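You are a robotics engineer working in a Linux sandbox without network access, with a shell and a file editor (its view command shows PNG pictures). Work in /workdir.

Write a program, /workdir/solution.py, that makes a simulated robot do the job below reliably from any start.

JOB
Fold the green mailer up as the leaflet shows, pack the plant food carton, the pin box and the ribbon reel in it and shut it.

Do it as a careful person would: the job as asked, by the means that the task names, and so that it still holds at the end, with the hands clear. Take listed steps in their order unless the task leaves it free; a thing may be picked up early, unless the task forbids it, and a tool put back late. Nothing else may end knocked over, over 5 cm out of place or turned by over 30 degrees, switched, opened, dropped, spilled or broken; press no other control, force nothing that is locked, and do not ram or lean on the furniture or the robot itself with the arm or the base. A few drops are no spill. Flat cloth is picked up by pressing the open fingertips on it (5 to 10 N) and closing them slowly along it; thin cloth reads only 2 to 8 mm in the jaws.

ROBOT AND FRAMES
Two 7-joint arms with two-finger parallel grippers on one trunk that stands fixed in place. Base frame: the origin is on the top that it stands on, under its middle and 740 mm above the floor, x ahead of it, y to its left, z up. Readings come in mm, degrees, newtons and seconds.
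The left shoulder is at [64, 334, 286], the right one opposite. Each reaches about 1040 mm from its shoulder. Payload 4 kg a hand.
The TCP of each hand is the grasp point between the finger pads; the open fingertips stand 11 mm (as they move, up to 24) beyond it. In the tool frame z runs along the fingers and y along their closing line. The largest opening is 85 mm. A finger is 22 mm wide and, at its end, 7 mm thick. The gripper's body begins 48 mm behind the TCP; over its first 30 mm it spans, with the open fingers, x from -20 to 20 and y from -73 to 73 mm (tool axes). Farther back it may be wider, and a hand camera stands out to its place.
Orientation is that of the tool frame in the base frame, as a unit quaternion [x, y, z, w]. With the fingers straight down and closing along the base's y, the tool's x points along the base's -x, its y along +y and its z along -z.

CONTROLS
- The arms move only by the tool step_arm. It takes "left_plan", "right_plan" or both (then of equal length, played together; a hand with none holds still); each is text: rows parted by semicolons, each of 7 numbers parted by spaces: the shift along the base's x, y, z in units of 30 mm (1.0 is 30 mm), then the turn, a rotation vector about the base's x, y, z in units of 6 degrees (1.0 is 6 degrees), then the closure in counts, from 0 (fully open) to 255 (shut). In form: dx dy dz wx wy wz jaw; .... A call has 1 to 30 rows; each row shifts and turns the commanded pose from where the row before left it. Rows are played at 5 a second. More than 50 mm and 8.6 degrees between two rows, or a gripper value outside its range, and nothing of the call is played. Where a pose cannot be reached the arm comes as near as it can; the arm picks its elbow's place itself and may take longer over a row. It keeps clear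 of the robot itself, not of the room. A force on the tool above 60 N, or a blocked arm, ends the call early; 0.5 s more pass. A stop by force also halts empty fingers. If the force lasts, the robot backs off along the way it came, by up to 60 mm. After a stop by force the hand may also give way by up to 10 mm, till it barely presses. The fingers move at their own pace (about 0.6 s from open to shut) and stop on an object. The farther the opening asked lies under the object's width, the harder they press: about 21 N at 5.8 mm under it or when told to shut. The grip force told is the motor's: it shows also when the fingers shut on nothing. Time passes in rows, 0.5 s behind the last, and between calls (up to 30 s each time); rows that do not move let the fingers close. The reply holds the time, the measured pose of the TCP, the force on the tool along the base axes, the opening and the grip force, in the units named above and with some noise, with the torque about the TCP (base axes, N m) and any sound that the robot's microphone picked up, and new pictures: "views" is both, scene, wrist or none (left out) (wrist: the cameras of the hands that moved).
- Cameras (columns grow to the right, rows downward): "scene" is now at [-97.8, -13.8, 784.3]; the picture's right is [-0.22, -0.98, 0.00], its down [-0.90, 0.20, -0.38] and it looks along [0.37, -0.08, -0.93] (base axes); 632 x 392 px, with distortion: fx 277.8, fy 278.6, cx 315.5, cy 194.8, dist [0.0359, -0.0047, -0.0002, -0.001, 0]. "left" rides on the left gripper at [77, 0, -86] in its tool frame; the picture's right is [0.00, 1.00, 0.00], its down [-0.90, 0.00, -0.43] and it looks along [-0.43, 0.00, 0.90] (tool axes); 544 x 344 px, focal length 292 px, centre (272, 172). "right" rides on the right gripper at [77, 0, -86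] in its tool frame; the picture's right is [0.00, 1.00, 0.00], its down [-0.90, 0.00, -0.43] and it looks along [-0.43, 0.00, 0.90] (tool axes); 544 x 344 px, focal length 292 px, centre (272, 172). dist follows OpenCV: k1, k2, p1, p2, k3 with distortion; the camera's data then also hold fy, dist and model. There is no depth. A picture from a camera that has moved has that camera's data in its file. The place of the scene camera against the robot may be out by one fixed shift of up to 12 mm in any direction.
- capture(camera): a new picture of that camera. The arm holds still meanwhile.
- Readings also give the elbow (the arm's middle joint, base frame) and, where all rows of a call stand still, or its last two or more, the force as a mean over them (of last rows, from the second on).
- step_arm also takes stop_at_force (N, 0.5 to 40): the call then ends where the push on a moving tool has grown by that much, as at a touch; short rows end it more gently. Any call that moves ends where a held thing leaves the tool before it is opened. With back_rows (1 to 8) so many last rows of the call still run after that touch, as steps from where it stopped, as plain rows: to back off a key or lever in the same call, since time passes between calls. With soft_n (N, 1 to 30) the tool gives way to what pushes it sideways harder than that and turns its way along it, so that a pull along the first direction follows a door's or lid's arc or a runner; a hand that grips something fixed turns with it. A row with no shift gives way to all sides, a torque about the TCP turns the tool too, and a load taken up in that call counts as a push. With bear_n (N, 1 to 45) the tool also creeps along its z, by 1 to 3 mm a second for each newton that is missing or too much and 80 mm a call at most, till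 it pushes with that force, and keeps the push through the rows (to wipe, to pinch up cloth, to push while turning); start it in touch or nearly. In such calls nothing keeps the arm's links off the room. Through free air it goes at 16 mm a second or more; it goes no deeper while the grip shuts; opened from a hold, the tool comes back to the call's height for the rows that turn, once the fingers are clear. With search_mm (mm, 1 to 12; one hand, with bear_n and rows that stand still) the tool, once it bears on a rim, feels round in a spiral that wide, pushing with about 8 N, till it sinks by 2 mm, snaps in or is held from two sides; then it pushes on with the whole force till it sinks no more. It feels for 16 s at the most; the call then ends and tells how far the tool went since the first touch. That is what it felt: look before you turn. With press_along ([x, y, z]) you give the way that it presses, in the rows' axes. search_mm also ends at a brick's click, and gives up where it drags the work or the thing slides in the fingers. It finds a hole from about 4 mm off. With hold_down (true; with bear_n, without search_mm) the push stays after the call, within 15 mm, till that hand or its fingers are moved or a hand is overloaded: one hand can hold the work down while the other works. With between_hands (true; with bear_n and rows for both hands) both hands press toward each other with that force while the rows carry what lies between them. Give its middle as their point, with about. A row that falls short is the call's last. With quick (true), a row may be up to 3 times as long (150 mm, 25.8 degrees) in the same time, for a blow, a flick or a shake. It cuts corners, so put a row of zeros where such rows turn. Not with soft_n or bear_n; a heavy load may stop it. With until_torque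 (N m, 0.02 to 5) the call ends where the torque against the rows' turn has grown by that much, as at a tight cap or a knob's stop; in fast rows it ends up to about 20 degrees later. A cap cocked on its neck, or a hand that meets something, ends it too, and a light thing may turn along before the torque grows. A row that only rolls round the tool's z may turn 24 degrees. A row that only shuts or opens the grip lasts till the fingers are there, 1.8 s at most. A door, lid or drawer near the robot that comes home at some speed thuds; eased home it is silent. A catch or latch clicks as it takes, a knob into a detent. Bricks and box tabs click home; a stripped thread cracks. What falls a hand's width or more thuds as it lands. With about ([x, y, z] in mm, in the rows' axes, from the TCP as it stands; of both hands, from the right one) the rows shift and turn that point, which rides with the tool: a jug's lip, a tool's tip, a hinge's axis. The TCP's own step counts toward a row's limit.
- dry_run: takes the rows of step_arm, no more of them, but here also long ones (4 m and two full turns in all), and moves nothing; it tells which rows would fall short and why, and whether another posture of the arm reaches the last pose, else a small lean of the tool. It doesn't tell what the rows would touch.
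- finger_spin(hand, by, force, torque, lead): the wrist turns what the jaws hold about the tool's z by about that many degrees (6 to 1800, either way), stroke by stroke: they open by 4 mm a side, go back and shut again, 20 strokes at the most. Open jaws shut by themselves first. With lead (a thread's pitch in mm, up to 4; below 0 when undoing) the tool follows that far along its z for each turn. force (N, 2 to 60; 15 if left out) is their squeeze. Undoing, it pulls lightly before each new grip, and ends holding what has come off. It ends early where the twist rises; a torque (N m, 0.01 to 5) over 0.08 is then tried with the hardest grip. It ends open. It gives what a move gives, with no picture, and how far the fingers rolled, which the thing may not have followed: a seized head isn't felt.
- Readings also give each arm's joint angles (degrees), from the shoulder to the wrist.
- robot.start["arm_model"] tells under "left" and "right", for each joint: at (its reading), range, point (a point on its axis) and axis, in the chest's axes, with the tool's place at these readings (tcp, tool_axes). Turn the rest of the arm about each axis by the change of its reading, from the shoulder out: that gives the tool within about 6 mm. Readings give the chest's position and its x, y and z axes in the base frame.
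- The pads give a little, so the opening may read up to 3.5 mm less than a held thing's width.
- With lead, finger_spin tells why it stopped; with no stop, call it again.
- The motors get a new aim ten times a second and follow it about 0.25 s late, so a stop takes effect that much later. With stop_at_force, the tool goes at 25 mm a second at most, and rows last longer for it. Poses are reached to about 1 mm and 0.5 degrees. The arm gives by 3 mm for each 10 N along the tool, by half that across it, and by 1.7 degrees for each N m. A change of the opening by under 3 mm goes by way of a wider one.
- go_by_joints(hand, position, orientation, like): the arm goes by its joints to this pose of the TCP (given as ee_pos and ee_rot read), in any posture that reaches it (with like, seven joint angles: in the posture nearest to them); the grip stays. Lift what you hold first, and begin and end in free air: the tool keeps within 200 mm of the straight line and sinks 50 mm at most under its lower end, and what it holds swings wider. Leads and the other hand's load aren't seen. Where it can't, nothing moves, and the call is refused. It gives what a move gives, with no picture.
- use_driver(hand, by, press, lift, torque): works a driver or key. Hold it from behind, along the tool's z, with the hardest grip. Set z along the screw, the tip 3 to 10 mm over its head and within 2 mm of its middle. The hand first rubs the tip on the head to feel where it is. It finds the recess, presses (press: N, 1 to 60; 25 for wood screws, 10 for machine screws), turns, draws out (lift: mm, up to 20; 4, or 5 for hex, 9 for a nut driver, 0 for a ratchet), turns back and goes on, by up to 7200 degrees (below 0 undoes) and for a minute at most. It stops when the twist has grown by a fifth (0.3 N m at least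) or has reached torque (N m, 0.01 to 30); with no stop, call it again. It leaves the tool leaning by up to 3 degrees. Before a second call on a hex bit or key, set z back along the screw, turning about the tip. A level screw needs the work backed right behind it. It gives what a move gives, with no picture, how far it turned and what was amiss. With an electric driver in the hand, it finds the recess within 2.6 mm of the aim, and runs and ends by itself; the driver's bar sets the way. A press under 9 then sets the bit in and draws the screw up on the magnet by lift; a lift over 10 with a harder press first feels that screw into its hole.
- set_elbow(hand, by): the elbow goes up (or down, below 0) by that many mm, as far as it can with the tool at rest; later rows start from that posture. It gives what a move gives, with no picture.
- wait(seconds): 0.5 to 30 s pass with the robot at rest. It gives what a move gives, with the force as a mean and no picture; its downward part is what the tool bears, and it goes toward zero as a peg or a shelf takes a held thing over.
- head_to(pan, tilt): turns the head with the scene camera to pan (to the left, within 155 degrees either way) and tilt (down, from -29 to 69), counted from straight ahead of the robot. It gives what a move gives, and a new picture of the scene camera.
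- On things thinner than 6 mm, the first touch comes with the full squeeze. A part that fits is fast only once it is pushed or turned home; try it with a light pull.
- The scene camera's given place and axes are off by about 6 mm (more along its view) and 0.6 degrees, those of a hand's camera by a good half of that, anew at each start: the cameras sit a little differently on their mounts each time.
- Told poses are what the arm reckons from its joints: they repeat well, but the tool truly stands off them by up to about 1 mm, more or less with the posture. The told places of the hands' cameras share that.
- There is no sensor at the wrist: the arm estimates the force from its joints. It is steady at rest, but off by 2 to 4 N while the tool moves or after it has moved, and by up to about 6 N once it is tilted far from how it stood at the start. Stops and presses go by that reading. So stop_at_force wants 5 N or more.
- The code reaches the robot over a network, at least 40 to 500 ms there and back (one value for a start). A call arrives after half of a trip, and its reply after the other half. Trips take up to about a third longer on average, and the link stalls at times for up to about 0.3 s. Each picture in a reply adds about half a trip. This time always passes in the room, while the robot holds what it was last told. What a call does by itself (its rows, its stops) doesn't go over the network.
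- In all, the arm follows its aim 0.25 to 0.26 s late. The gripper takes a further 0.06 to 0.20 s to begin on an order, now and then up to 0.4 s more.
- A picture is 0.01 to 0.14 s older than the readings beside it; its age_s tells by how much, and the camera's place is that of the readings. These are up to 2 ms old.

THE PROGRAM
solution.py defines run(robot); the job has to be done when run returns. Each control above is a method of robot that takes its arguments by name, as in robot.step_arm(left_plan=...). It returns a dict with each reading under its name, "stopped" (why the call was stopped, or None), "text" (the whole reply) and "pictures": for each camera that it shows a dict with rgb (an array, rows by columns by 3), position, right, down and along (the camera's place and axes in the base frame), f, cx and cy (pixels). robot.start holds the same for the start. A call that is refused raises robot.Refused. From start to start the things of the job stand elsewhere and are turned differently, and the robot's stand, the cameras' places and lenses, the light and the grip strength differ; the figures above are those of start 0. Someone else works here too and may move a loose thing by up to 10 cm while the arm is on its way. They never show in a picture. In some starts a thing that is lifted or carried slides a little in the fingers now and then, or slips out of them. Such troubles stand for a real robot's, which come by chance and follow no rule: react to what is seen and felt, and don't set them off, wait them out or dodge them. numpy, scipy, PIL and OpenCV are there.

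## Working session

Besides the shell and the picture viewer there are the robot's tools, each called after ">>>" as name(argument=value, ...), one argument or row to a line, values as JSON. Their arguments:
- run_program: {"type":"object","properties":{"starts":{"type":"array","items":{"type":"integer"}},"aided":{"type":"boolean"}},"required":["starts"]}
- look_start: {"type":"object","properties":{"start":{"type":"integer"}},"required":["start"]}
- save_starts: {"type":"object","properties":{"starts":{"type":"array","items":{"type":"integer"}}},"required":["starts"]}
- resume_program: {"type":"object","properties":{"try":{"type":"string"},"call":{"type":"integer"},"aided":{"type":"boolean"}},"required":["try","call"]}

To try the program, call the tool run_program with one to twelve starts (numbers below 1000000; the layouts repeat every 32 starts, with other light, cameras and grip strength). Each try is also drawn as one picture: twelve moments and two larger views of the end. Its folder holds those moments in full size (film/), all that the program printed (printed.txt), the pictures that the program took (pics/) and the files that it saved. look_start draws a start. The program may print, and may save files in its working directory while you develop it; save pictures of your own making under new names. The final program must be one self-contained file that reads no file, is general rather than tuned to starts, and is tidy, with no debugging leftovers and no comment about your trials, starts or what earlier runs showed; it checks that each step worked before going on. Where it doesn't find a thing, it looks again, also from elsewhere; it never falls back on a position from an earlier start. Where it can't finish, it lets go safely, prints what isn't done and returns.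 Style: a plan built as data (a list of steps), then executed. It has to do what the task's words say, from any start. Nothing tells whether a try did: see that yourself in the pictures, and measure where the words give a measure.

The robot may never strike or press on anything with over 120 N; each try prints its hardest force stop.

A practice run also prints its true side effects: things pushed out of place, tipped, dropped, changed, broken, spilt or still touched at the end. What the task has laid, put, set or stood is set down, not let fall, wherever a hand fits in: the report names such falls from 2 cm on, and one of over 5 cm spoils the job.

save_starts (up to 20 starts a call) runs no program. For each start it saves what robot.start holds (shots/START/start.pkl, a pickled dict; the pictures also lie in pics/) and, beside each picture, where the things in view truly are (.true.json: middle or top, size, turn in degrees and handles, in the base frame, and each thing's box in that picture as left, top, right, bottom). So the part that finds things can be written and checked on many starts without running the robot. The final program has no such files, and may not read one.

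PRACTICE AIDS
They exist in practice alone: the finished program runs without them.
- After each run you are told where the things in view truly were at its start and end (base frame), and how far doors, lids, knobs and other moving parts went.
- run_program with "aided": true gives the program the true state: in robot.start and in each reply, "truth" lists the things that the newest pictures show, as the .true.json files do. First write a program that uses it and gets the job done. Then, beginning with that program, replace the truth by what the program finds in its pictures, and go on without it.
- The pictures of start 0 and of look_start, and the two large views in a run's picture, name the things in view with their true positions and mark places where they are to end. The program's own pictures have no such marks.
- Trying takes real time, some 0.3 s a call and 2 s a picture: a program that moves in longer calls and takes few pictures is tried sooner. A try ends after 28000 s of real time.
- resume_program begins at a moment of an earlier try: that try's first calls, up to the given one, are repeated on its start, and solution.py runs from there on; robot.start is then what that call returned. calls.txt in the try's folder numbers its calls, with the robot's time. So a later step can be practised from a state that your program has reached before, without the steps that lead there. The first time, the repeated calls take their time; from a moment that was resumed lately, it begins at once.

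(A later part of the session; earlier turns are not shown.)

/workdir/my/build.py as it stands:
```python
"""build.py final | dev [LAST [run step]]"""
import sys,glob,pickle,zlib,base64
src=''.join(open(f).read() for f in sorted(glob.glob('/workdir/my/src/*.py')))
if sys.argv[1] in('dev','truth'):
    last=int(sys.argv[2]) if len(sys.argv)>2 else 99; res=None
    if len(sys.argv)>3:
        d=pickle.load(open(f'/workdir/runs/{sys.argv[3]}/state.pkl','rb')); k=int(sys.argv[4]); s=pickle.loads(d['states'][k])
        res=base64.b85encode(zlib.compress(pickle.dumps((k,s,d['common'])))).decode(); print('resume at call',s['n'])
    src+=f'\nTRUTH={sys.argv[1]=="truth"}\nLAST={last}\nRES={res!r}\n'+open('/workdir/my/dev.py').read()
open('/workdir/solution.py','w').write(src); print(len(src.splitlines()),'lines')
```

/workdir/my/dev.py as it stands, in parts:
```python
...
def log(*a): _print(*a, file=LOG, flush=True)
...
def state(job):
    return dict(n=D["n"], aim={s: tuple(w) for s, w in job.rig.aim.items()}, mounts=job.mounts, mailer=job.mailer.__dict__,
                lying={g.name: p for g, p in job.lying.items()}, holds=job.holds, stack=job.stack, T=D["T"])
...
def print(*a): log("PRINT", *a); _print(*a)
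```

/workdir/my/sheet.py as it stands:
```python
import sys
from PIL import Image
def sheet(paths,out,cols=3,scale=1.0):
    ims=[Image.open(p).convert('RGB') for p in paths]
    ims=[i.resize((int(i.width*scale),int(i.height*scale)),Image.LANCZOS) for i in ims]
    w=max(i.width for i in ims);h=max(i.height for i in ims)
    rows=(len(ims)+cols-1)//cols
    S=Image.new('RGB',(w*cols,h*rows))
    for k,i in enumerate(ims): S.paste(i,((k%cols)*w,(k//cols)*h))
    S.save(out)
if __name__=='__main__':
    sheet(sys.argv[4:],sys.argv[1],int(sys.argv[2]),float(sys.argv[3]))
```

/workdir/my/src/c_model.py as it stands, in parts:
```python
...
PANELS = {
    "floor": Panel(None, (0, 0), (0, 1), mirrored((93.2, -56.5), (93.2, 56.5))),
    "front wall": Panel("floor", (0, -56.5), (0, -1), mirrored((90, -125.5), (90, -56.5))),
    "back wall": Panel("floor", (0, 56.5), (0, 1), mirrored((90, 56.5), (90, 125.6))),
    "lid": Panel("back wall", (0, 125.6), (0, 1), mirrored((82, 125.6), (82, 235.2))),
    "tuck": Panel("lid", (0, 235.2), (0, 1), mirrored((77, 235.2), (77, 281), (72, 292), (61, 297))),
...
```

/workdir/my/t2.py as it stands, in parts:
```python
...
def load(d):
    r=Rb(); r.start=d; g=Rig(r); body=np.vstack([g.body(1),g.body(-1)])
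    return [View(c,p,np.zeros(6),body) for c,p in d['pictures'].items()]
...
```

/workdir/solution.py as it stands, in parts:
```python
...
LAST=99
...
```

>>> run_program(
  starts=[27,4,19,8],
  aided=true,
)

```text
start 27: the program ran to its end; ended at 561 s after 348 calls; force stops 0; side effects: none; picture: runs/043_start27/film.png
truly, at the start (base frame, mm): green mailer middle [252.0, -53.0, 2.0], turned 93.0 degrees; plant food carton middle [298.0, -399.0, 8.0], turned 116.0 degrees; green mailer inside top [248.0, -53.0, 3.0], turned 93.0 degrees; pin box middle [242.0, 330.0, 8.0], turned 108.0 degrees; ribbon reel middle [133.0, 195.0, 8.0], turned 179.0 degrees; green mailer right front ear middle [337.0, 66.0, 2.0], turned to -0.0 degrees (shut 90.0, open 0.0); green mailer right inner wall middle [243.0, 150.0, 2.0], turned to 0.0 degrees (shut 90.0, open 0.0); green mailer right wall top middle [245.0, 113.0, 2.0], turned to 0.0 degrees (shut 90.0, open 0.0); green mailer right outer wall middle [247.0, 75.0, 2.0], turned to -0.0 degrees (shut 90.0, open 0.0); green mailer front wall middle [343.0, -49.0, 2.0], turned to 0.0 degrees (shut 90.0, open 0.0); green mailer left front ear middle [347.0, -164.0, 2.0], turned to -0.0 degrees (shut 90.0, open 0.0); green mailer left inner wall middle [261.0, -256.0, 2.0], turned to 0.0 degrees (shut 90.0, open 0.0); green mailer right back ear middle [158.0, 58.0, 2.0], turned to 0.0 degrees (shut 90.0, open 0.0); green mailer left wall top middle [260.0, -218.0, 2.0], turned to 0.0 degrees (shut 90.0, open 0.0); green mailer left outer wall middle [258.0, -181.0, 2.0], turned to -0.0 degrees (shut 90.0, open 0.0); green mailer back wall middle [161.0, -57.0, 2.0], turned to -0.0 degrees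 (shut 90.0, open 0.0)
truly, at the end (base frame, mm): green mailer middle [237.0, 33.0, 2.0], turned 91.0 degrees
truly, parts that move: green mailer right front ear turns from 90 (shut) to 0 (open) degrees: -0 at the start, -26.1 to 160.5 on the way, 89.5 at the end; green mailer right inner wall turns from 90 (shut) to 0 (open) degrees: 0 at the start, 0 to 109.8 on the way, 101.4 at the end; green mailer right wall top turns from 90 (shut) to 0 (open) degrees: 0 at the start, -0.1 to 85.5 on the way, 77.9 at the end; green mailer right outer wall turns from 90 (shut) to 0 (open) degrees: -0 at the start, -0.1 to 90.4 on the way, 89.7 at the end; green mailer front wall turns from 90 (shut) to 0 (open) degrees: 0 at the start, 0 to 146 on the way, 84.4 at the end; green mailer left front ear turns from 90 (shut) to 0 (open) degrees: -0 at the start, -26.1 to 160.4 on the way, 89.5 at the end; green mailer left inner wall turns from 90 (shut) to 0 (open) degrees: 0 at the start, 0 to 109.7 on the way, 96 at the end; green mailer right back ear turns from 90 (shut) to 0 (open) degrees: 0 at the start, 0 to 159.3 on the way, 89.5 at the end

start 4: the program ran to its end; ended at 157 s after 60 calls; force stops 0; side effects: none; picture: runs/043_start4/film.png
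truly, at the start (base frame, mm): green mailer middle [77.0, 152.0, 2.0], turned -86.0 degrees; plant food carton middle [274.0, 437.0, 8.0], turned 3.0 degrees; green mailer inside top [81.0, 153.0, 3.0], turned -86.0 degrees; pin box middle [16.0, -197.0, 8.0], turned -39.0 degrees; ribbon reel middle [221.0, -61.0, 8.0], turned -45.0 degrees; envelope box middle [570.0, 650.0, 40.0], turned -96.0 degrees; green mailer right lid wing middle [263.0, 56.0, 2.0], turned to 0.0 degrees (shut 90.0, open 0.0); green mailer tuck flap middle [343.0, 169.0, 2.0], turned to -0.0 degrees (shut 90.0, open 0.0); green mailer lid middle [257.0, 164.0, 2.0], turned to -0.0 degrees (shut 90.0, open 0.0); green mailer right back ear middle [173.0, 43.0, 2.0], turned to 0.0 degrees (shut 90.0, open 0.0); leaflet middle [522.0, 275.0, 133.0], turned -83.0 degrees; green mailer back wall middle [168.0, 158.0, 2.0], turned to -0.0 degrees (shut 90.0, open 0.0); green mailer right wall top middle [87.0, -13.0, 2.0], turned to 0.0 degrees (shut 90.0, open 0.0); green mailer right outer wall middle [85.0, 25.0, 2.0], turned to -0.0 degrees (shut 90.0, open 0.0); green mailer right inner wall middle [89.0, -50.0, 2.0], turned to 0.0 degrees (shut 90.0, open 0.0); green mailer left lid wing middle [250.0, 271.0, 2.0], turned to 0.0 degrees (shut 90.0, open 0.0)
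truly, at the end (base frame, mm): green mailer middle [195.0, -42.0, 2.0], turned 49.0 degrees; plant food carton middle [274.0, 437.0, 8.0], turned 3.0 degrees; green mailer inside top [192.0, -40.0, 3.0], turned 49.0 degrees; pin box middle [460.0, -160.0, 8.0], turned 120.0 degrees; green mailer right outer wall middle [279.0, 54.0, 2.0], turned to -0.0 degrees (shut 90.0, open 0.0); green mailer right wall top middle [303.0, 83.0, 2.0], turned to 0.1 degrees (shut 90.0, open 0.0); green mailer back wall middle [126.0, 17.0, 2.0], turned to -0.0 degrees (shut 90.0, open 0.0); green mailer right back ear middle [202.0, 103.0, 2.0], turned to 0.8 degrees (shut 90.0, open 0.0); green mailer right front ear middle [338.0, -14.0, 2.0], turned to 0.0 degrees (shut 90.0, open 0.0); green mailer right inner wall middle [328.0, 111.0, 2.0], turned to 0.0 degrees (shut 90.0, open 0.0); green mailer left back ear middle [52.0, -71.0, 2.0], turned to 0.6 degrees (shut 90.0, open 0.0); green mailer lid middle [58.0, 76.0, 2.0], turned to 0.0 degrees (shut 90.0, open 0.0); green mailer front wall middle [263.0, -102.0, 2.0], turned to 0.2 degrees (shut 90.0, open 0.0); green mailer left outer wall middle [111.0, -139.0, 2.0], turned to 0.0 degrees (shut 90.0, open 0.0); green mailer right lid wing middle [129.0, 157.0, 2.0], turned to 0.4 degrees (shut 90.0, open 0.0); green mailer left wall top middle [86.0, -168.0, 2.0], turned to -0.0 degrees (shut 90.0, open 0.0)
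truly, parts that move: green mailer right lid wing turns from 90 (shut) to 0 (open) degrees: 0 at the start, 0 to 0.4 on the way, 0.4 at the end; green mailer tuck flap turns from 90 (shut) to 0 (open) degrees: -0 at the start, -0 to 0.3 on the way, 0.3 at the end; green mailer lid turns from 90 (shut) to 0 (open) degrees: -0 at the start, -0 to 0.1 on the way, 0 at the end; green mailer right back ear turns from 90 (shut) to 0 (open) degrees: 0 at the start, 0 to 0.8 on the way, 0.8 at the end; green mailer back wall turns from 90 (shut) to 0 (open) degrees: -0 at the start, -0 to -0 on the way, -0 at the end; green mailer right wall top turns from 90 (shut) to 0 (open) degrees: 0 at the start, 0 to 0.1 on the way, 0.1 at the end; green mailer right outer wall turns from 90 (shut) to 0 (open) degrees: -0 at the start, -0 to 0.1 on the way, -0 at the end; green mailer right inner wall turns from 90 (shut) to 0 (open) degrees: 0 at the start, 0 to 0 on the way, 0 at the end
slide the blank to the middle: a pose was out of reach
slide the blank to the middle: a pose was out of reach
slide the blank to the middle: a pose was out of reach
slide the blank to the middle: a pose was out of reach
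Not done: slide the blank to the middle

start 19: the program ran to its end; ended at 313 s after 200 calls; force stops 0; side effects: none; picture: runs/043_start19/film.png
truly, at the start (base frame, mm): green mailer middle [177.0, -71.0, 2.0], turned 125.0 degrees; plant food carton middle [50.0, -564.0, 8.0], turned 22.0 degrees; green mailer inside top [174.0, -74.0, 3.0], turned 125.0 degrees; pin box middle [245.0, 139.0, 8.0], turned 158.0 degrees; ribbon reel middle [23.0, 200.0, 8.0], turned 80.0 degrees; green mailer left front ear middle [317.0, -114.0, 2.0], turned to -0.0 degrees (shut 90.0, open 0.0); green mailer front wall middle [252.0, -19.0, 2.0], turned to 0.0 degrees (shut 90.0, open 0.0); green mailer left outer wall middle [251.0, -176.0, 2.0], turned to -0.0 degrees (shut 90.0, open 0.0); green mailer left wall top middle [272.0, -207.0, 2.0], turned to 0.0 degrees (shut 90.0, open 0.0); green mailer left inner wall middle [294.0, -238.0, 2.0], turned to 0.0 degrees (shut 90.0, open 0.0); green mailer right front ear middle [185.0, 74.0, 2.0], turned to -0.0 degrees (shut 90.0, open 0.0); green mailer left back ear middle [170.0, -217.0, 2.0], turned to 0.0 degrees (shut 90.0, open 0.0); green mailer back wall middle [103.0, -123.0, 2.0], turned to -0.0 degrees (shut 90.0, open 0.0); green mailer right outer wall middle [104.0, 34.0, 2.0], turned to -0.0 degrees (shut 90.0, open 0.0)
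truly, at the end (base frame, mm): green mailer middle [309.0, -137.0, 2.0], turned 90.0 degrees; plant food carton middle [50.0, -564.0, 8.0], turned 22.0 degrees; green mailer inside top [305.0, -137.0, 3.0], turned 90.0 degrees; pin box middle [278.0, 439.0, 8.0], turned -160.0 degrees; ribbon reel middle [23.0, 200.0, 8.0], turned 80.0 degrees; green mailer left inner wall middle [309.0, -336.0, 18.0], turned to 29.2 degrees (shut 90.0, open 0.0); green mailer left front ear middle [343.0, -226.0, 36.0], turned to 91.5 degrees (shut 90.0, open 0.0); green mailer left wall top middle [309.0, -303.0, 2.0], turned to 0.1 degrees (shut 90.0, open 0.0); green mailer left outer wall middle [309.0, -265.0, 2.0], turned to 0.0 degrees (shut 90.0, open 0.0); green mailer left lid wing middle [163.0, -245.0, 87.0], turned to 0.3 degrees (shut 90.0, open 0.0); green mailer left back ear middle [246.0, -228.0, 43.0], turned to 88.7 degrees (shut 90.0, open 0.0)
truly, parts that move: green mailer left front ear turns from 90 (shut) to 0 (open) degrees: -0 at the start, -24.6 to 160.8 on the way, 91.5 at the end; green mailer front wall turns from 90 (shut) to 0 (open) degrees: 0 at the start, 0 to 145.5 on the way, 85.9 at the end; green mailer left outer wall turns from 90 (shut) to 0 (open) degrees: -0 at the start, -0.1 to 0.3 on the way, 0 at the end; green mailer left wall top turns from 90 (shut) to 0 (open) degrees: 0 at the start, 0 to 2.7 on the way, 0.1 at the end; green mailer left inner wall turns from 90 (shut) to 0 (open) degrees: 0 at the start, 0 to 66.4 on the way, 29.2 at the end; green mailer right front ear turns from 90 (shut) to 0 (open) degrees: -0 at the start, -24.6 to 160.1 on the way, 89.6 at the end; green mailer left back ear turns from 90 (shut) to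 0 (open) degrees: 0 at the start, 0 to 160.3 on the way, 88.7 at the end; green mailer back wall turns from 90 (shut) to 0 (open) degrees: -0 at the start, -0 to 91.9 on the way, 43.6 at the end
Not done: roll the first side wall in

start 8: the program ran to its end; ended at 654 s after 378 calls; force stops 0; side effects: none; picture: runs/043_start8/film.png
truly, at the start (base frame, mm): green mailer middle [122.0, -160.0, 2.0], turned -99.0 degrees; plant food carton middle [177.0, 154.0, 8.0], turned -5.0 degrees; green mailer inside top [126.0, -161.0, 3.0], turned -99.0 degrees; pin box middle [198.0, -422.0, 8.0], turned -63.0 degrees; ribbon reel middle [86.0, -553.0, 8.0], turned 118.0 degrees; tape roll middle [610.0, -600.0, 24.0], turned -90.0 degrees; leaflet middle [527.0, -270.0, 133.0], turned -109.0 degrees; green mailer left lid wing middle [317.0, -82.0, 2.0], turned to 0.0 degrees (shut 90.0, open 0.0); green mailer tuck flap middle [385.0, -202.0, 2.0], turned to -0.0 degrees (shut 90.0, open 0.0); envelope box middle [620.0, 300.0, 40.0], turned -96.0 degrees; green mailer lid middle [301.0, -189.0, 2.0], turned to -0.0 degrees (shut 90.0, open 0.0); green mailer left back ear middle [229.0, -61.0, 2.0], turned to 0.0 degrees (shut 90.0, open 0.0)
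truly, at the end (base frame, mm): green mailer middle [240.0, 33.0, 2.0], turned 90.0 degrees; leaflet middle [527.0, -270.0, 133.0], turned -109.0 degrees; envelope box middle [620.0, 300.0, 40.0], turned -96.0 degrees; tape roll middle [610.0, -600.0, 24.0], turned -90.0 degrees
truly, parts that move: green mailer left lid wing turns from 90 (shut) to 0 (open) degrees: 0 at the start, 0 to 172 on the way, 97.6 at the end; green mailer tuck flap turns from 90 (shut) to 0 (open) degrees: -0 at the start, -0 to 94.8 on the way, 81.8 at the end; green mailer lid turns from 90 (shut) to 0 (open) degrees: -0 at the start, -14.7 to 96.5 on the way, 96.5 at the end; green mailer left back ear turns from 90 (shut) to 0 (open) degrees: 0 at the start, 0 to 159.7 on the way, 89.5 at the end; green mailer right lid wing turns from 90 (shut) to 0 (open) degrees: 0 at the start, -1.2 to 172 on the way, 97.6 at the end; green mailer right inner wall turns from 90 (shut) to 0 (open) degrees: 0 at the start, 0 to 109.5 on the way, 101.1 at the end; green mailer right back ear turns from 90 (shut) to 0 (open) degrees: 0 at the start, 0 to 160.8 on the way, 89.5 at the end; green mailer right wall top turns from 90 (shut) to 0 (open) degrees: 0 at the start, 0 to 84.7 on the way, 78.2 at the end
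```

```bash
cd /workdir
grep -v " t[0-9]\| see " runs/043_start27/log.txt | cut -c1-170; echo; tail -22 runs/043_start4/log.txt | cut -c1-520
```

```text
== 0 look the bench over (call 0, cpu 1)
  FIT 0.96 (256,-54,93) err[4.4, -0.6, -0.5] 
== 1 make room on the bench (call 5, cpu 4)
  GOOD plant food carton (302,-398,116) (298,-399,116)
  GOOD pin box (246,328,108) (242,330,108)
  GOOD ribbon reel (137,193,0) (133,195,179)
  GOOD ribbon reel (131,193,0) (133,195,179)
  GOOD ribbon reel (339,408,0) (337,409,-71)
  GOOD plant food carton (300,-400,116) (298,-399,116)
  GOOD plant food carton (311,-488,141) (309,-488,140)
== 2 slide the blank to the middle (call 31, cpu 6)
  FIT 0.95 (256,-54,93) err[4.4, -0.6, -0.5] 
  FIT 0.97 (228,-1,89) err[3.7, -1.3, 0.3] 
  FIT 0.96 (224,-1,89) err[0.3, -1.1, 0.3] 
== 3 fold the front wall up (call 43, cpu 7)
  FIT 0.97 (223,-2,89) err[-0.3, -0.7, -0.4] LFE=-7/-11
== 4 fold the first front ear in (call 59, cpu 7)
  FIT 0.89 (223,-2,89) err[0.5, -0.6, -0.3] FW=74/70
== 5 crease the first inner wall (call 67, cpu 8)
  FIT 0.90 (224,-2,89) err[0.6, -0.7, -0.4] FW=73/70
== 6 fold the first back ear in (call 75, cpu 8)
  FIT 0.88 (223,-1,88) err[0.5, -0.5, 0.4] FW=73/70 RBE=95/91
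== 7 fold the second front ear in (call 85, cpu 8)
  FIT 0.95 (223,-1,88) err[0.2, -0.0, 0.4] 
  FIT 0.91 (224,-1,88) err[0.5, 0.0, 0.5] FW=73/70 RBE=93/91
== 8 set the front wall upright (call 104, cpu 9)
  FIT 0.96 (223,-1,88) err[-0.1, -0.1, 0.3] RBE=93/91
== 9 crease the second inner wall (call 111, cpu 9)
  FIT 0.96 (223,-1,88) err[0.1, 0.1, 0.4] 
== 10 fold the second back ear in (call 119, cpu 9)
  FIT 0.95 (223,-2,89) err[-0.4, -0.7, -0.5] RBE=94/91
== 11 slide the lid out from under the mast (call 129, cpu 10)
  FIT 0.95 (222,-2,89) err[-0.8, -0.6, -0.4] 
  FIT 0.94 (308,-138,90) err[-1.2, -0.3, -0.1] 
== 12 fold the back wall up (call 145, cpu 10)
  FIT 0.95 (310,-138,89) err[-2.1, -0.8, -0.3] LBE=90/93 RIW=32/28
  FIT 0.90 (310,-138,89) err[-1.0, -0.6, -0.4] RFE=95/91
== 13 roll the first side wall in (call 166, cpu 11)
  FIT 0.89 (310,-138,89) err[-1.7, -1.3, -0.2] LBE=86/90 LWT=91/75 LIW=95/104 RFE=96/91
  FIT 0.88 (310,-138,89) err[-1.7, -1.1, -0.2] LWT=89/81 LIW=93/98 RFE=96/91
== 14 slide the box to the middle (call 189, cpu 12)
  FIT 0.87 (310,-138,89) err[-1.7, -0.8, 0.1] LFE=83/90 LWT=73/81
  FIT 0.86 (240,31,90) err[-0.9, -1.0, 0.1] LFE=82/90 LWT=74/80
== 15 roll the second side wall in (call 204, cpu 12)
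  FIT 0.84 (239,31,90) err[-1.5, -0.3, -0.1] RWT=88/73 RIW=92/106
  FIT 0.84 (238,30,90) err[-2.0, -1.0, -0.2] RWT=88/80 RIW=92/99
== 16 pack the plant food carton (call 231, cpu 13)
  FIT 0.82 (239,32,90) err[-1.5, -0.5, -0.1] LFE=84/90 LWT=66/79 RFE=84/90 RWT=68/80
  GOOD plant food carton (308,-487,140) (309,-488,140)
  FIT 0.80 (238,32,90) err[-1.8, -0.6, 0.2] LFE=84/90 LWT=62/79 RFE=84/90 RWT=72/80
== 17 pack the pin box (call 250, cpu 14)
  GOOD pin box (242,329,108) (242,330,108)
  FIT 0.82 (238,33,90) err[-1.9, -0.3, 0.4] LFE=84/90 LWT=63/79 RFE=84/90 RWT=76/80
== 18 pack the ribbon reel (call 264, cpu 15)
  GOOD ribbon reel (336,408,0) (337,409,-71)
  FIT 0.80 (238,32,90) err[-1.8, -0.6, 0.2] LFE=83/90 LWT=63/79 RFE=85/90 RWT=75/80
== 19 fold the first wing in (call 278, cpu 16)
  FIT 0.83 (237,36,89) err[-2.0, 0.5, 0.5] LWT=75/79
== 20 fold the second wing in (call 291, cpu 16)
  FIT 0.80 (237,34,90) err[-1.3, 1.0, -0.1] LFE=85/90 LWT=59/78 RFE=83/90
  FIT 0.82 (237,31,90) err[-1.5, -2.2, -0.0] BW=86/83 L=-5/-2 LFE=84/90 ROW=92/90
== 21 fold the tuck flap (call 309, cpu 16)
  FIT 0.82 (237,32,90) err[-1.4, -0.6, 0.3] BW=87/83 L=-8/-2 LFE=85/90 LWT=67/78 RFE=85/90
  FIT 0.88 (235,32,91) err[-1.5, -1.0, -0.1] BW=86/83 L=-5/-0 T=48/41 LWT=81/78 RBE=83/91 RW=101/98
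== 22 shut the lid (call 326, cpu 17)
  FIT 0.80 (235,34,91) err[-1.6, 0.7, -0.2] BW=88/85 L=87/95 RWT=79/83 RIW=101/96
== 23 take the hands away (call 342, cpu 18)
  FIT 0.82 (236,32,91) err[-1.2, -1.1, -0.3] BW=88/85 LWT=60/78
END 24 348 {'scene': [1.4, 7.7, 13.2, -0.4, 0.4, 0.2], 'left': [2.1, -0.2, 5.1, -0.0, -0.3, -0.3], 'right': [-1.8, -0.7, 5.8, -0.0, -0.0, 0.2]}

45 t114 _blank/drag/travel/go_aside/travel | l (116,517,371) F(1,0,1) w85 >   
46 t116 ode/slide_blank/drag/travel/travel | r (-31,-27,51) F(1,0,0) w0 >   
47 t120 ode/slide_blank/drag/travel/travel | l (30,133,53) F(-1,0,1) w0 >   
48 t126 as_main/_run_code/slide_blank/drag | l (-40,94,7) F(2,3,8) w0 | r (59,-39,6) F(-8,-2,12) w0 >  @mai=136,-21,2,-2,0  
49 t131 as_main/_run_code/slide_blank/drag | l (-65,38,68) F(-1,-1,0) w0 | r (100,-12,66) F(0,1,-1) w0 >  @mai=148,-35,2,13,0  
  FIT 0.95 (147,-32,12) err[-0.5, 2.9, -0.6] 
51 t133 /_run_code/slide_blank/drag/travel | l (-11,134,53) F(-2,0,0) w0 | r (30,-26,51) F(1,2,-2) w0 >   
52 t140 as_main/_run_code/slide_blank/drag | l (-61,55,6) F(1,6,10) w0 | r (105,26,6) F(-1,-4,10) w0 >  @mai=182,-42,2,38,0  
53 t145 as_main/_run_code/slide_blank/drag | l (-57,22,68) F(-1,0,0) w0 | r (108,52,67) F(-2,2,-1) w0 >  @mai=195,-42,2,49,0  
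  FIT 0.95 (194,-39,49) err[-1.1, 2.5, -0.0] 
55 t148 _blank/drag/travel/go_aside/travel | l (-19,79,88) F(-6,4,0) w6 >   {'left hand out of reach, approached as far as the arm can': 'row 2 (row 2: the arm would meet the other arm; short by 36.0 mm and 1.0 degrees)'}
PRINT slide the blank to the middle: a pose was out of reach
56 t150 n_module_as_main/_run_code/recover | l (-19,78,92) F(-4,5,1) w16 >   {'left hand out of reach, approached as far as the arm can': 'row 4 (row 4: the arm would meet the other arm; short by 13.0 mm and 0.0 degrees)'}
PRINT slide the blank to the middle: a pose was out of reach
57 t152 n_module_as_main/_run_code/recover | l (-18,77,93) F(-2,4,-1) w26 >   {'left hand out of reach, approached as far as the arm can': 'row 4 (row 4: the arm would meet the other arm; short by 12.0 mm and 0.0 degrees)'}
PRINT slide the blank to the middle: a pose was out of reach
58 t154 n_module_as_main/_run_code/recover | l (-19,77,95) F(-3,3,1) w36 >   {'left hand out of reach, approached as far as the arm can': 'row 4 (row 4: the arm would meet the other arm; short by 11.0 mm and 0.0 degrees)'}
PRINT slide the blank to the middle: a pose was out of reach
FAILED 2 slide the blank to the middle
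59 t156 _as_main/_run_code/give_up/recover | l (-18,77,96) F(-3,3,1) w46 >   {'left hand out of reach, approached as far as the arm can': 'row 4 (row 4: the arm would meet the other arm; short by 15.0 mm and 0.0 degrees)'}
60 t157 ar/go_aside/travel/go_aside/travel | l (-18,77,96) F(-3,3,1) w46 >   {'left hand out of reach, approached as far as the arm can': 'row 1 (row 1: the arm would meet the other arm; short by 41.0 mm and 1.0 degrees)'}
PRINT Not done: slide the blank to the middle
```

View /workdir/runs/043_start8/film.png

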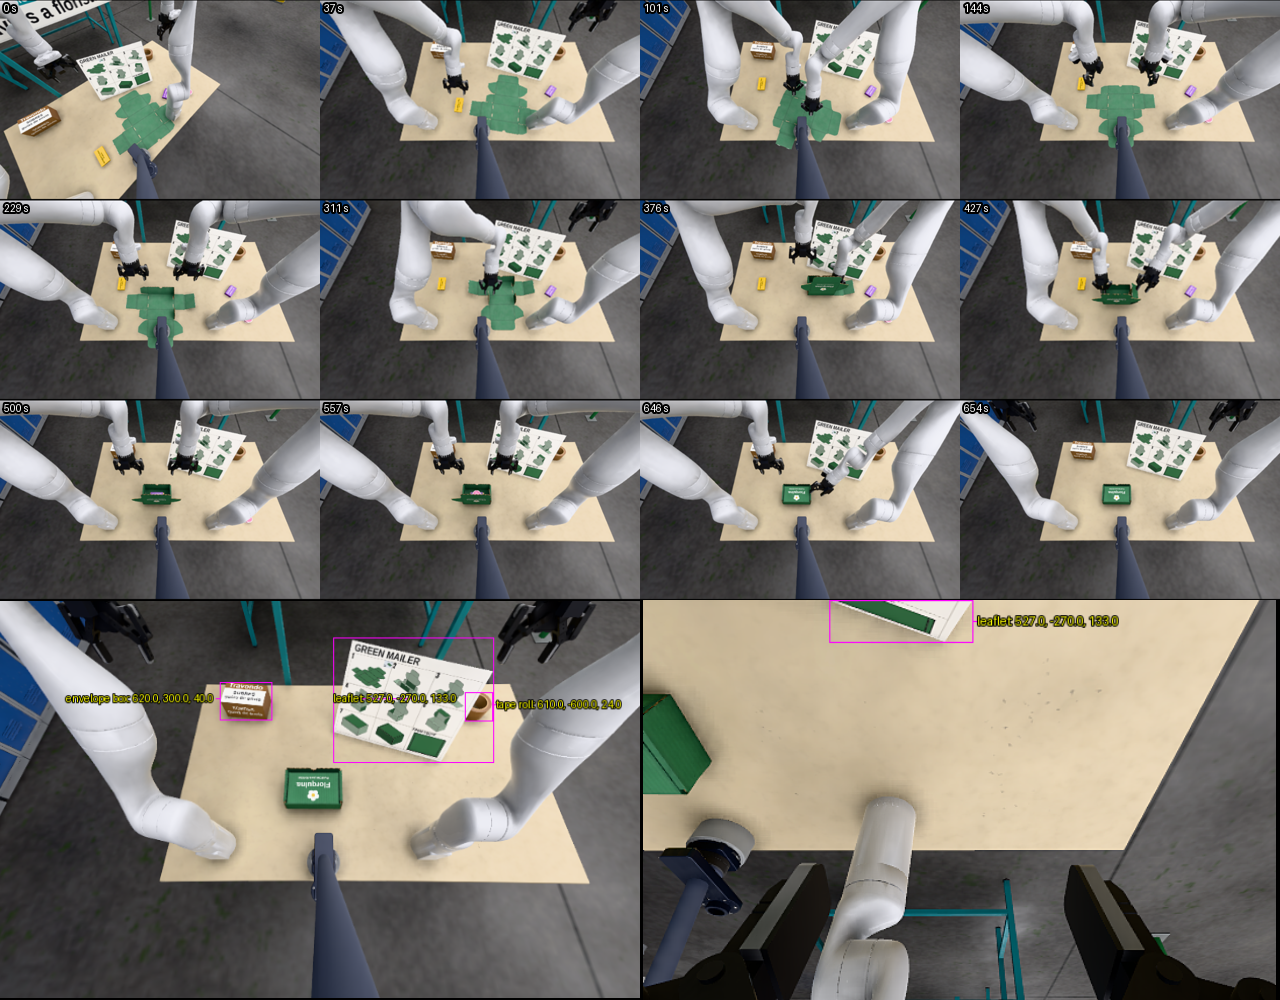

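```bash
cd /workdir; cat > my/lg.sh <<'EOF'
# lg.sh run_start from to
sed -n "/^== $2 /,/^== $3 /p" /workdir/runs/$1/log.txt | sed -E 's/^([0-9]+ t[0-9]+) [^ ]*\/([a-z_]+\/[a-z_]+) /\1 \2 /; s/_run_code\///; s/ > +$//' | cut -c1-${4:-210}
EOF
sh my/lg.sh 043_start19 12 14 | head -44; sh my/lg.sh 043_start27 12 14
```

```text
== 12 fold the back wall up (call 133, cpu 9)
134 t216 take_hold/travel | r (-24,1,112) F(-2,1,-1) w50
135 t218 keep_hold/take_hold | r (-23,1,17) F(0,1,-1) w50
136 t220 keep_hold/take_hold | r (-22,0,4) F(0,4,21) w42
137 t221 keep_hold/press | r (-23,0,3) F(-1,5,28) w52
138 t222 keep_hold/press | r (-23,0,3) F(-1,6,35) w53
139 t224 raise_back_wall/travel | l (91,142,93) F(0,0,1) w0 | (r F(-1,6,35))
140 t226 raise_back_wall | l (91,132,19) F(1,6,2) w0 | (r F(-1,6,35))
141 t230 raise_back_wall | l (90,45,70) F(1,1,10) w0 | (r F(-2,6,35)) >  @mai=310,-138,2,89,0 LW=-3 LBE=95 BW=88  
142 t231 raise_back_wall/press | l (90,43,69) F(1,-1,14) w0 | (r F(-2,6,35)) >  L=-3  
143 t232 raise_back_wall/press | l (90,42,68) F(2,-2,17) w0 | (r F(-2,6,35)) >  BW=90  
  FIT 0.94 (308,-140,89) err[-1.6, -2.1, 0.4] BW=88/90 L=-0/-4 LBE=90/95 RIW=37/29
147 t235 raise_back_wall | (l F(2,-3,17)) | r (-90,2,89) F(2,2,-1) w30 >  L=-5  
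148 t239 raise_back_wall/take_hold | (l F(2,-3,17)) | r (-90,27,8) F(0,-2,1) w30
149 t242 raise_back_wall/take_hold | (l F(2,-4,17)) | r (-90,26,5) F(-2,-2,5) w3
150 t243 raise_back_wall | l (190,18,130) F(0,-1,0) w0 >  RBE=89 L=-1 LBE=91  
151 t244 raise_back_wall/press | r (-90,26,5) F(-2,-1,17) w3
152 t245 raise_back_wall/press | r (-90,26,5) F(-2,-2,31) w3
153 t246 look/travel | l (135,-45,216) F(0,0,-1) w85 | (r F(-2,-2,31))
  FIT 0.96 (308,-138,90) err[-1.0, -0.4, -0.0] 
== 13 roll the first side wall in (call 156, cpu 10)
157 t249 fold_side/travel | l (246,8,104) F(-2,0,0) w0 | (r F(-2,-2,30))
158 t253 fold_side | l (95,8,82) F(2,-1,2) w76 | (r F(-2,-2,30)) >  LWT=12 LIW=62 LOW=85  
159 t254 fold_side | l (69,7,72) F(1,-3,3) w60 | (r F(-2,1,31)) >  LIW=75 LOW=90  
160 t256 fold_side | l (65,8,88) F(0,1,2) w47 | (r F(-2,1,32))
161 t257 fold_side | l (64,7,83) F(6,1,14) w48 | (r F(-2,1,31)) >  LIW=79  
162 t260 fold_side | l (59,8,78) F(6,3,20) w48 | (r F(-2,2,32)) >  LIW=46 LWT=59  
163 t262 fold_side | l (151,8,114) F(0,0,1) w61 | (r F(-2,2,32)) >  LWT=54  
164 t264 fold_side | l (69,9,69) F(2,-1,2) w58 | (r F(-2,2,31)) >  LIW=50  
165 t265 fold_side | l (69,8,47) F(0,0,2) w58 | (r F(-2,1,30)) >  LIW=68 LWT=49 LBE=92  
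166 t268 fold_side | l (90,8,21) F(-1,-1,2) w12 | (r F(-2,1,31)) >  LIW=121 LWT=57 LBE=90  
167 t271 fold_side | l (91,7,14) F(6,4,28) w9 | (r F(-2,1,30)) >  LWT=60  
168 t273 fold_side | l (91,-22,100) F(1,-1,0) w30 | (r F(-2,1,31)) >  LWT=54 LIW=109  
169 t275 look/travel | l (136,-46,215) F(2,-1,1) w85 | (r F(-2,1,30))
  FIT 0.90 (308,-139,90) err[-0.7, -1.0, 0.1] LWT=91/52 LIW=95/109 RIW=33/29
173 t277 fold_side/travel | l (88,-25,103) F(1,-1,0) w0 | (r F(-2,0,30)) >  LWT=50 LIW=103  
174 t279 fold_side | l (87,-25,77) F(3,3,19) w0 | (r F(-2,0,30)) >  LWT=60 LIW=82  
175 t280 fold_side | l (89,-25,103) F(2,-2,0) w0 | (r F(-2,0,29)) >  LIW=70 LWT=32 LOW=52  
176 t282 look/travel | l (136,-44,215) F(1,0,1) w85 | (r F(-2,0,30))
  FIT 0.94 (308,-138,90) err[-0.7, -0.4, -0.1] LWT=43/32 LIW=59/70
180 t284 fold_side/travel | l (152,8,113) F(0,0,0) w58 | (r F(-2,1,30))
181 t286 fold_side | l (70,8,69) F(5,1,3) w59 | (r F(-2,0,29)) >  LWT=26 LOW=89  
182 t287 fold_side | l (70,8,46) F(0,0,0) w57 | (r F(-2,0,31)) >  LIW=85 LWT=33  
183 t290 fold_side | l (90,8,21) F(0,0,0) w12 >  LIW=122 LWT=54 stopped in row 7 (left hand): the held thing left the tool; the commanded pose is now the measured one 
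== 12 fold the back wall up (call 145, cpu 10)
146 t236 take_hold/travel | r (-24,1,112) F(-2,-1,1) w50
147 t238 keep_hold/take_hold | r (-24,0,17) F(0,-1,1) w50
148 t239 keep_hold/take_hold | r (-23,0,4) F(-2,3,21) w52
149 t240 keep_hold/press | r (-23,0,4) F(-2,4,34) w53
150 t242 raise_back_wall/travel | l (91,142,94) F(-1,2,0) w0 | (r F(-2,4,34))
151 t244 raise_back_wall | l (92,131,19) F(1,6,2) w0 | (r F(-2,4,34))
152 t248 raise_back_wall | l (90,44,70) F(-1,2,12) w0 | (r F(-2,2,33)) >  @mai=312,-137,2,89,0 LBE=93 BW=87  
153 t249 raise_back_wall/press | l (90,43,69) F(0,2,15) w0 | (r F(-2,2,33))
  FIT 0.95 (310,-138,89) err[-2.1, -0.8, -0.3] LBE=90/93 RIW=32/28
157 t252 raise_back_wall | (l F(1,1,15)) | r (-91,1,89) F(-1,0,1) w30 >  L=-2  
158 t256 raise_back_wall/take_hold | (l F(1,1,15)) | r (-90,26,9) F(-1,0,1) w30
159 t264 raise_back_wall/take_hold | (l F(-1,1,14)) | r (-90,26,5) F(0,0,7) w3
160 t265 raise_back_wall | l (189,19,133) F(-3,1,2) w0 >  LBE=86  
161 t266 raise_back_wall/press | r (-90,26,5) F(1,2,22) w3 >  BW=89  
162 t267 raise_back_wall/press | r (-90,26,5) F(1,3,31) w3
163 t269 look/travel | l (135,-45,214) F(-1,2,1) w85 | (r F(1,3,31))
  FIT 0.90 (310,-138,89) err[-1.0, -0.6, -0.4] RFE=95/91
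== 13 roll the first side wall in (call 166, cpu 11)
167 t271 fold_side/travel | l (246,8,104) F(-1,1,0) w0 | (r F(1,3,31))
168 t275 fold_side | l (96,8,83) F(-1,1,4) w77 | (r F(1,3,31)) >  LWT=10 LIW=58 LOW=88 LBE=89  
169 t276 fold_side | l (69,9,71) F(0,2,2) w60 | (r F(2,3,30)) >  LWT=13 LIW=75 LOW=90  
170 t278 fold_side | l (65,8,88) F(-1,-1,1) w47 | (r F(1,3,30))
171 t279 fold_side | l (62,8,83) F(1,2,13) w48 | (r F(1,3,30))
172 t282 fold_side | l (57,8,70) F(-3,0,6) w48 | (r F(1,2,30)) >  LWT=86 LIW=50 LOW=88 LFE=89  
173 t284 fold_side | l (151,8,114) F(-1,2,1) w58 | (r F(1,2,30)) >  LIW=41 LWT=46 LOW=49  
174 t286 fold_side | l (69,8,69) F(0,2,3) w58 | (r F(1,2,30)) >  LOW=90  
175 t287 fold_side | l (70,8,46) F(-1,1,2) w55 | (r F(1,2,29)) >  LIW=54 LWT=65  
176 t289 fold_side | l (87,8,25) F(-7,1,6) w16 | (r F(1,2,30)) >  LIW=98 LWT=74  
177 t292 fold_side | l (90,6,14) F(4,3,28) w9 | (r F(1,2,30)) >  LIW=110 LWT=70  
178 t294 fold_side | l (90,-23,101) F(-1,0,-1) w30 | (r F(1,2,30)) >  LWT=75 LIW=104  
179 t295 look/travel | l (135,-45,215) F(0,1,1) w85 | (r F(1,2,29))
  FIT 0.89 (310,-138,89) err[-1.7, -1.3, -0.2] LBE=86/90 LWT=91/75 LIW=95/104 RFE=96/91
183 t298 fold_side/travel | l (88,-25,103) F(-2,1,2) w0 | (r F(1,1,30))
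184 t300 fold_side | l (87,-25,76) F(0,3,16) w0 | (r F(1,1,30)) >  LWT=81 LIW=98  {'heard': 'click, click'}
185 t301 fold_side | l (88,-26,103) F(-2,1,0) w0 | (r F(1,2,30))
186 t302 look/travel | l (136,-45,215) F(-1,1,1) w85 | (r F(1,2,30))
  FIT 0.88 (310,-138,89) err[-1.7, -1.1, -0.2] LWT=89/81 LIW=93/98 RFE=96/91
== 14 slide the box to the middle (call 189, cpu 12)
```

```bash
cd /workdir; cat > my/ang.py <<'EOF'
import sys,pickle,glob
exec(''.join(open(f).read() for f in sorted(glob.glob('/workdir/my/src/[a-c]*.py'))))
for r in sys.argv[3:]:
    d=pickle.load(open(f'/workdir/runs/{r}/state.pkl','rb')); N={k:pickle.loads(s)['n'] for k,s in d['states'].items()}
    for l in d['looks']:
        if N.get(int(sys.argv[1]),1e9)<=l['n']<=N.get(int(sys.argv[2]),1e9) and l['true']:
            print(r,l['n'],' '.join(f"{''.join(w[0] for w in n.split()).upper()}={a:.1f}" for n,a in zip(PANELS,l['true'][1]) if abs(a)>1))
EOF
python3 my/ang.py 13 14 043_start19 043_start27 043_start8;python3 my/ang.py 15 16 043_start27 043_start8; sh my/lg.sh 043_start8 13 14 | sed -n 3,20p;  sh my/lg.sh 043_start8 15 16 | sed -n 6,24p; ls runs/043_start19/pics | grep png | tail -18 | tr '\n' ' '; python3 my/sheet.py my/a.png 2 1.5 runs/043_start19/pics/{155_left,156_right,171_left,172_right}.png
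```

```text
043_start19 156 FW=85.9 BW=91.8 L=-1.4 LFE=91.2 LBE=90.6 LOW=90.0 LWT=88.0 LIW=92.0 LW=-1.5 RFE=91.6 RBE=89.3 RIW=29.2
043_start19 172 FW=85.9 BW=91.3 L=-1.5 LFE=90.0 LBE=89.9 LOW=55.0 LWT=50.0 LIW=60.0 LW=-2.3 RFE=91.6 RBE=89.3 RIW=29.2
043_start19 179 FW=85.9 BW=91.7 L=-1.5 LFE=90.0 LBE=89.9 LOW=90.0 LWT=88.0 LIW=92.0 LW=-1.3 RFE=91.6 RBE=89.2 RIW=29.2
043_start19 190 FW=85.9 BW=91.3 L=-1.5 LFE=89.6 LBE=89.9 LOW=55.0 LWT=50.0 LIW=60.0 LW=-1.8 RFE=91.5 RBE=89.1 RIW=29.2
043_start19 197 FW=85.9 BW=91.6 L=-1.5 LFE=89.6 LBE=89.9 LOW=51.6 LWT=36.0 LIW=71.5 LW=-1.5 RFE=91.5 RBE=89.1 RIW=29.2
043_start27 166 FW=86.3 BW=89.5 L=-1.4 LFE=91.3 LBE=86.2 LOW=90.0 LWT=88.0 LIW=92.0 LW=-1.5 RFE=91.4 RBE=90.1 RIW=27.6
043_start27 182 FW=86.1 BW=89.5 L=-1.4 LFE=89.5 LBE=89.7 LOW=90.0 LWT=88.0 LIW=92.0 LW=-1.4 RFE=91.4 RBE=90.2 RIW=27.6
043_start27 189 FW=86.1 BW=89.5 L=-1.4 LFE=89.5 LBE=89.7 LOW=89.6 LWT=81.1 LIW=98.3 LW=-1.4 RFE=91.4 RBE=90.2 RIW=27.6
043_start8 192 FW=85.5 BW=90.4 L=-1.4 LFE=90.3 LBE=91.1 LOW=90.0 LWT=88.0 LIW=92.0 LW=-1.2 RFE=89.2 RBE=89.5 RIW=27.6
043_start8 209 FW=85.4 BW=90.5 L=-1.3 LFE=89.5 LBE=89.6 LOW=90.0 LWT=88.0 LIW=92.0 LW=-1.1 RFE=89.2 RBE=89.1 RIW=27.6
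043_start8 216 FW=85.4 BW=90.5 L=-1.3 LFE=89.5 LBE=89.6 LOW=89.7 LWT=81.3 LIW=98.1 LW=-1.1 RFE=89.2 RBE=89.1 RIW=27.6
043_start27 204 FW=86.1 BW=82.9 L=-1.2 LFE=89.5 LBE=89.5 LOW=89.6 LWT=80.1 LIW=99.3 LW=-1.4 RFE=91.3 RBE=90.2 ROW=90.0 RWT=88.0 RIW=92.0
043_start27 224 FW=86.1 BW=82.9 L=-1.2 LFE=89.5 LBE=89.5 LOW=89.7 LWT=79.8 LIW=100.5 LW=-1.4 RFE=89.5 RBE=89.5 ROW=90.0 RWT=88.0 RIW=92.0
043_start27 231 FW=86.1 BW=83.0 L=-1.2 LFE=89.5 LBE=89.5 LOW=89.7 LWT=79.7 LIW=100.6 LW=-1.4 RFE=89.5 RBE=90.4 ROW=89.6 RWT=80.2 RIW=99.1
043_start8 231 FW=85.4 BW=83.0 LFE=89.5 LBE=89.5 LOW=89.6 LWT=80.0 LIW=99.3 LW=-1.1 RFE=89.2 RBE=88.1 ROW=90.0 RWT=88.0 RIW=92.0
043_start8 250 FW=85.3 BW=83.1 LFE=89.5 LBE=89.5 LOW=89.8 LWT=80.0 LIW=100.3 LW=-1.1 RFE=89.5 RBE=89.5 ROW=89.6 RWT=80.3 RIW=99.0
194 t353 fold_side | l (95,9,83) F(0,0,1) w76 | (r F(0,0,31)) >  LWT=10 LIW=59 LOW=87  
195 t354 fold_side | l (68,8,71) F(0,-2,1) w61 | (r F(0,0,30)) >  LIW=74 LWT=13 LOW=90  
196 t356 fold_side | l (64,8,88) F(1,0,0) w47 | (r F(0,0,30)) >  LWT=10  
197 t357 fold_side | l (61,8,82) F(3,1,12) w48 | (r F(0,0,29)) >  LIW=77 LWT=13  
198 t360 fold_side | l (56,8,70) F(-2,0,4) w47 | (r F(0,1,30)) >  LWT=85 LIW=50 LOW=88  
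199 t363 fold_side | l (151,8,113) F(0,-1,-1) w58 | (r F(0,1,30)) >  LIW=41 LWT=46 LOW=49  
200 t364 fold_side | l (69,8,69) F(3,-1,0) w58 | (r F(0,2,31)) >  LOW=90  
201 t366 fold_side | l (69,8,47) F(0,-1,1) w58 | (r F(0,2,31)) >  LIW=53 LWT=64 LOW=88  
202 t368 fold_side | l (86,8,27) F(-2,-1,10) w17 | (r F(1,2,31)) >  LIW=96 LWT=75  
203 t369 fold_side | l (89,7,17) F(1,-1,0) w14 >  LIW=109 LOW=90 LWT=69 stopped in row 6 (left hand): the held thing left the tool; the commanded pose is now the measured one 
204 t372 fold_side/after_stop | l (90,5,13) F(5,-1,20) w11 | r (-91,25,5) F(1,-1,29) w3
205 t374 fold_side | l (90,-22,102) F(0,-1,-1) w30 | (r F(0,-1,29)) >  LWT=74 LIW=106  
206 t376 look/travel | l (135,-45,216) F(-1,0,0) w85 | (r F(0,-1,29))
  FIT 0.90 (308,-138,90) err[-1.1, -0.8, -0.1] LWT=91/74 LIW=95/106
210 t378 fold_side/travel | l (87,-25,104) F(0,0,0) w0 | (r F(1,-1,30))
211 t380 fold_side | l (86,-26,76) F(2,2,16) w0 | (r F(1,-1,29)) >  LWT=81 LIW=98  {'heard': 'click, click'}
212 t381 fold_side | l (87,-26,104) F(-1,-1,0) w0 | (r F(1,-1,29))
213 t382 look/travel | l (136,-45,215) F(-1,-1,-1) w85 | (r F(1,-1,30))
236 t418 fold_side | r (-96,8,83) F(0,-2,2) w76 >  RWT=11 RIW=60 ROW=87  
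237 t419 fold_side | (l F(0,0,7)) | r (-69,9,71) F(-2,0,0) w60 >  RIW=76 ROW=90 RBE=91  
238 t421 fold_side | (l F(0,0,7)) | r (-65,8,87) F(0,-2,0) w48 >  ROW=88  
239 t422 fold_side | (l F(0,0,8)) | r (-63,9,82) F(-2,0,15) w45 >  RWT=17 ROW=91 RFE=93  
240 t425 fold_side | (l F(1,0,8)) | r (-58,8,71) F(0,-1,3) w48 >  RIW=58 RWT=71 ROW=86 RFE=89 RBE=89  
241 t427 fold_side | (l F(1,-1,8)) | r (-152,9,113) F(1,0,-1) w58 >  RIW=42 RWT=39 ROW=49  
242 t429 fold_side | (l F(0,0,9)) | r (-69,9,69) F(-2,-1,1) w59 >  RWT=43 RIW=46 ROW=90  
243 t431 fold_side | (l F(2,0,8)) | r (-70,9,46) F(-1,0,-1) w58 >  RIW=60 RWT=60 ROW=87 RFE=91 RBE=91  
244 t433 fold_side | (l F(1,0,8)) | r (-89,8,23) F(3,0,5) w13 >  RIW=107 ROW=90 RWT=70  
245 t436 fold_side | (l F(0,0,8)) | r (-91,8,12) F(-5,1,27) w9 >  RIW=99 RWT=81  {'heard': 'click, click'}
246 t438 fold_side | (l F(0,0,8)) | r (-90,-22,100) F(0,0,-1) w30
247 t440 look/travel | (l F(0,1,8)) | r (-136,-45,215) F(-1,-1,-3) w85
  FIT 0.81 (238,31,89) err[-1.8, -0.7, -0.6] RFE=86/90 RWT=89/80 RIW=93/99
== 16 pack the plant food carton (call 250, cpu 16)
164_scene.png 165_left.png 166_right.png 175_scene.png 176_left.png 177_right.png 193_scene.png 194_left.png 195_right.png 200_scene.png 201_left.png 202_right.png 212_scene.png 213_left.png 214_right.png 219_scene.png 220_left.png 221_right.png Traceback (most recent call last):
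  File "/workdir/my/sheet.py", line 12, in <module>
    sheet(sys.argv[4:],sys.argv[1],int(sys.argv[2]),float(sys.argv[3]))
    ~~~~~^^^^^^^^^^^^^^^^^^^^^^^^^^^^^^^^^^^^^^^^^^^^^^^^^^^^^^^^^^^^^^
  File "/workdir/my/sheet.py", line 4, in sheet
    ims=[Image.open(p).convert('RGB') for p in paths]
         ~~~~~~~~~~^^^
    fp = builtins.open(filename, "rb")
FileNotFoundError: [Errno 2] No such file or directory: 'runs/043_start19/pics/155_left.png'
```

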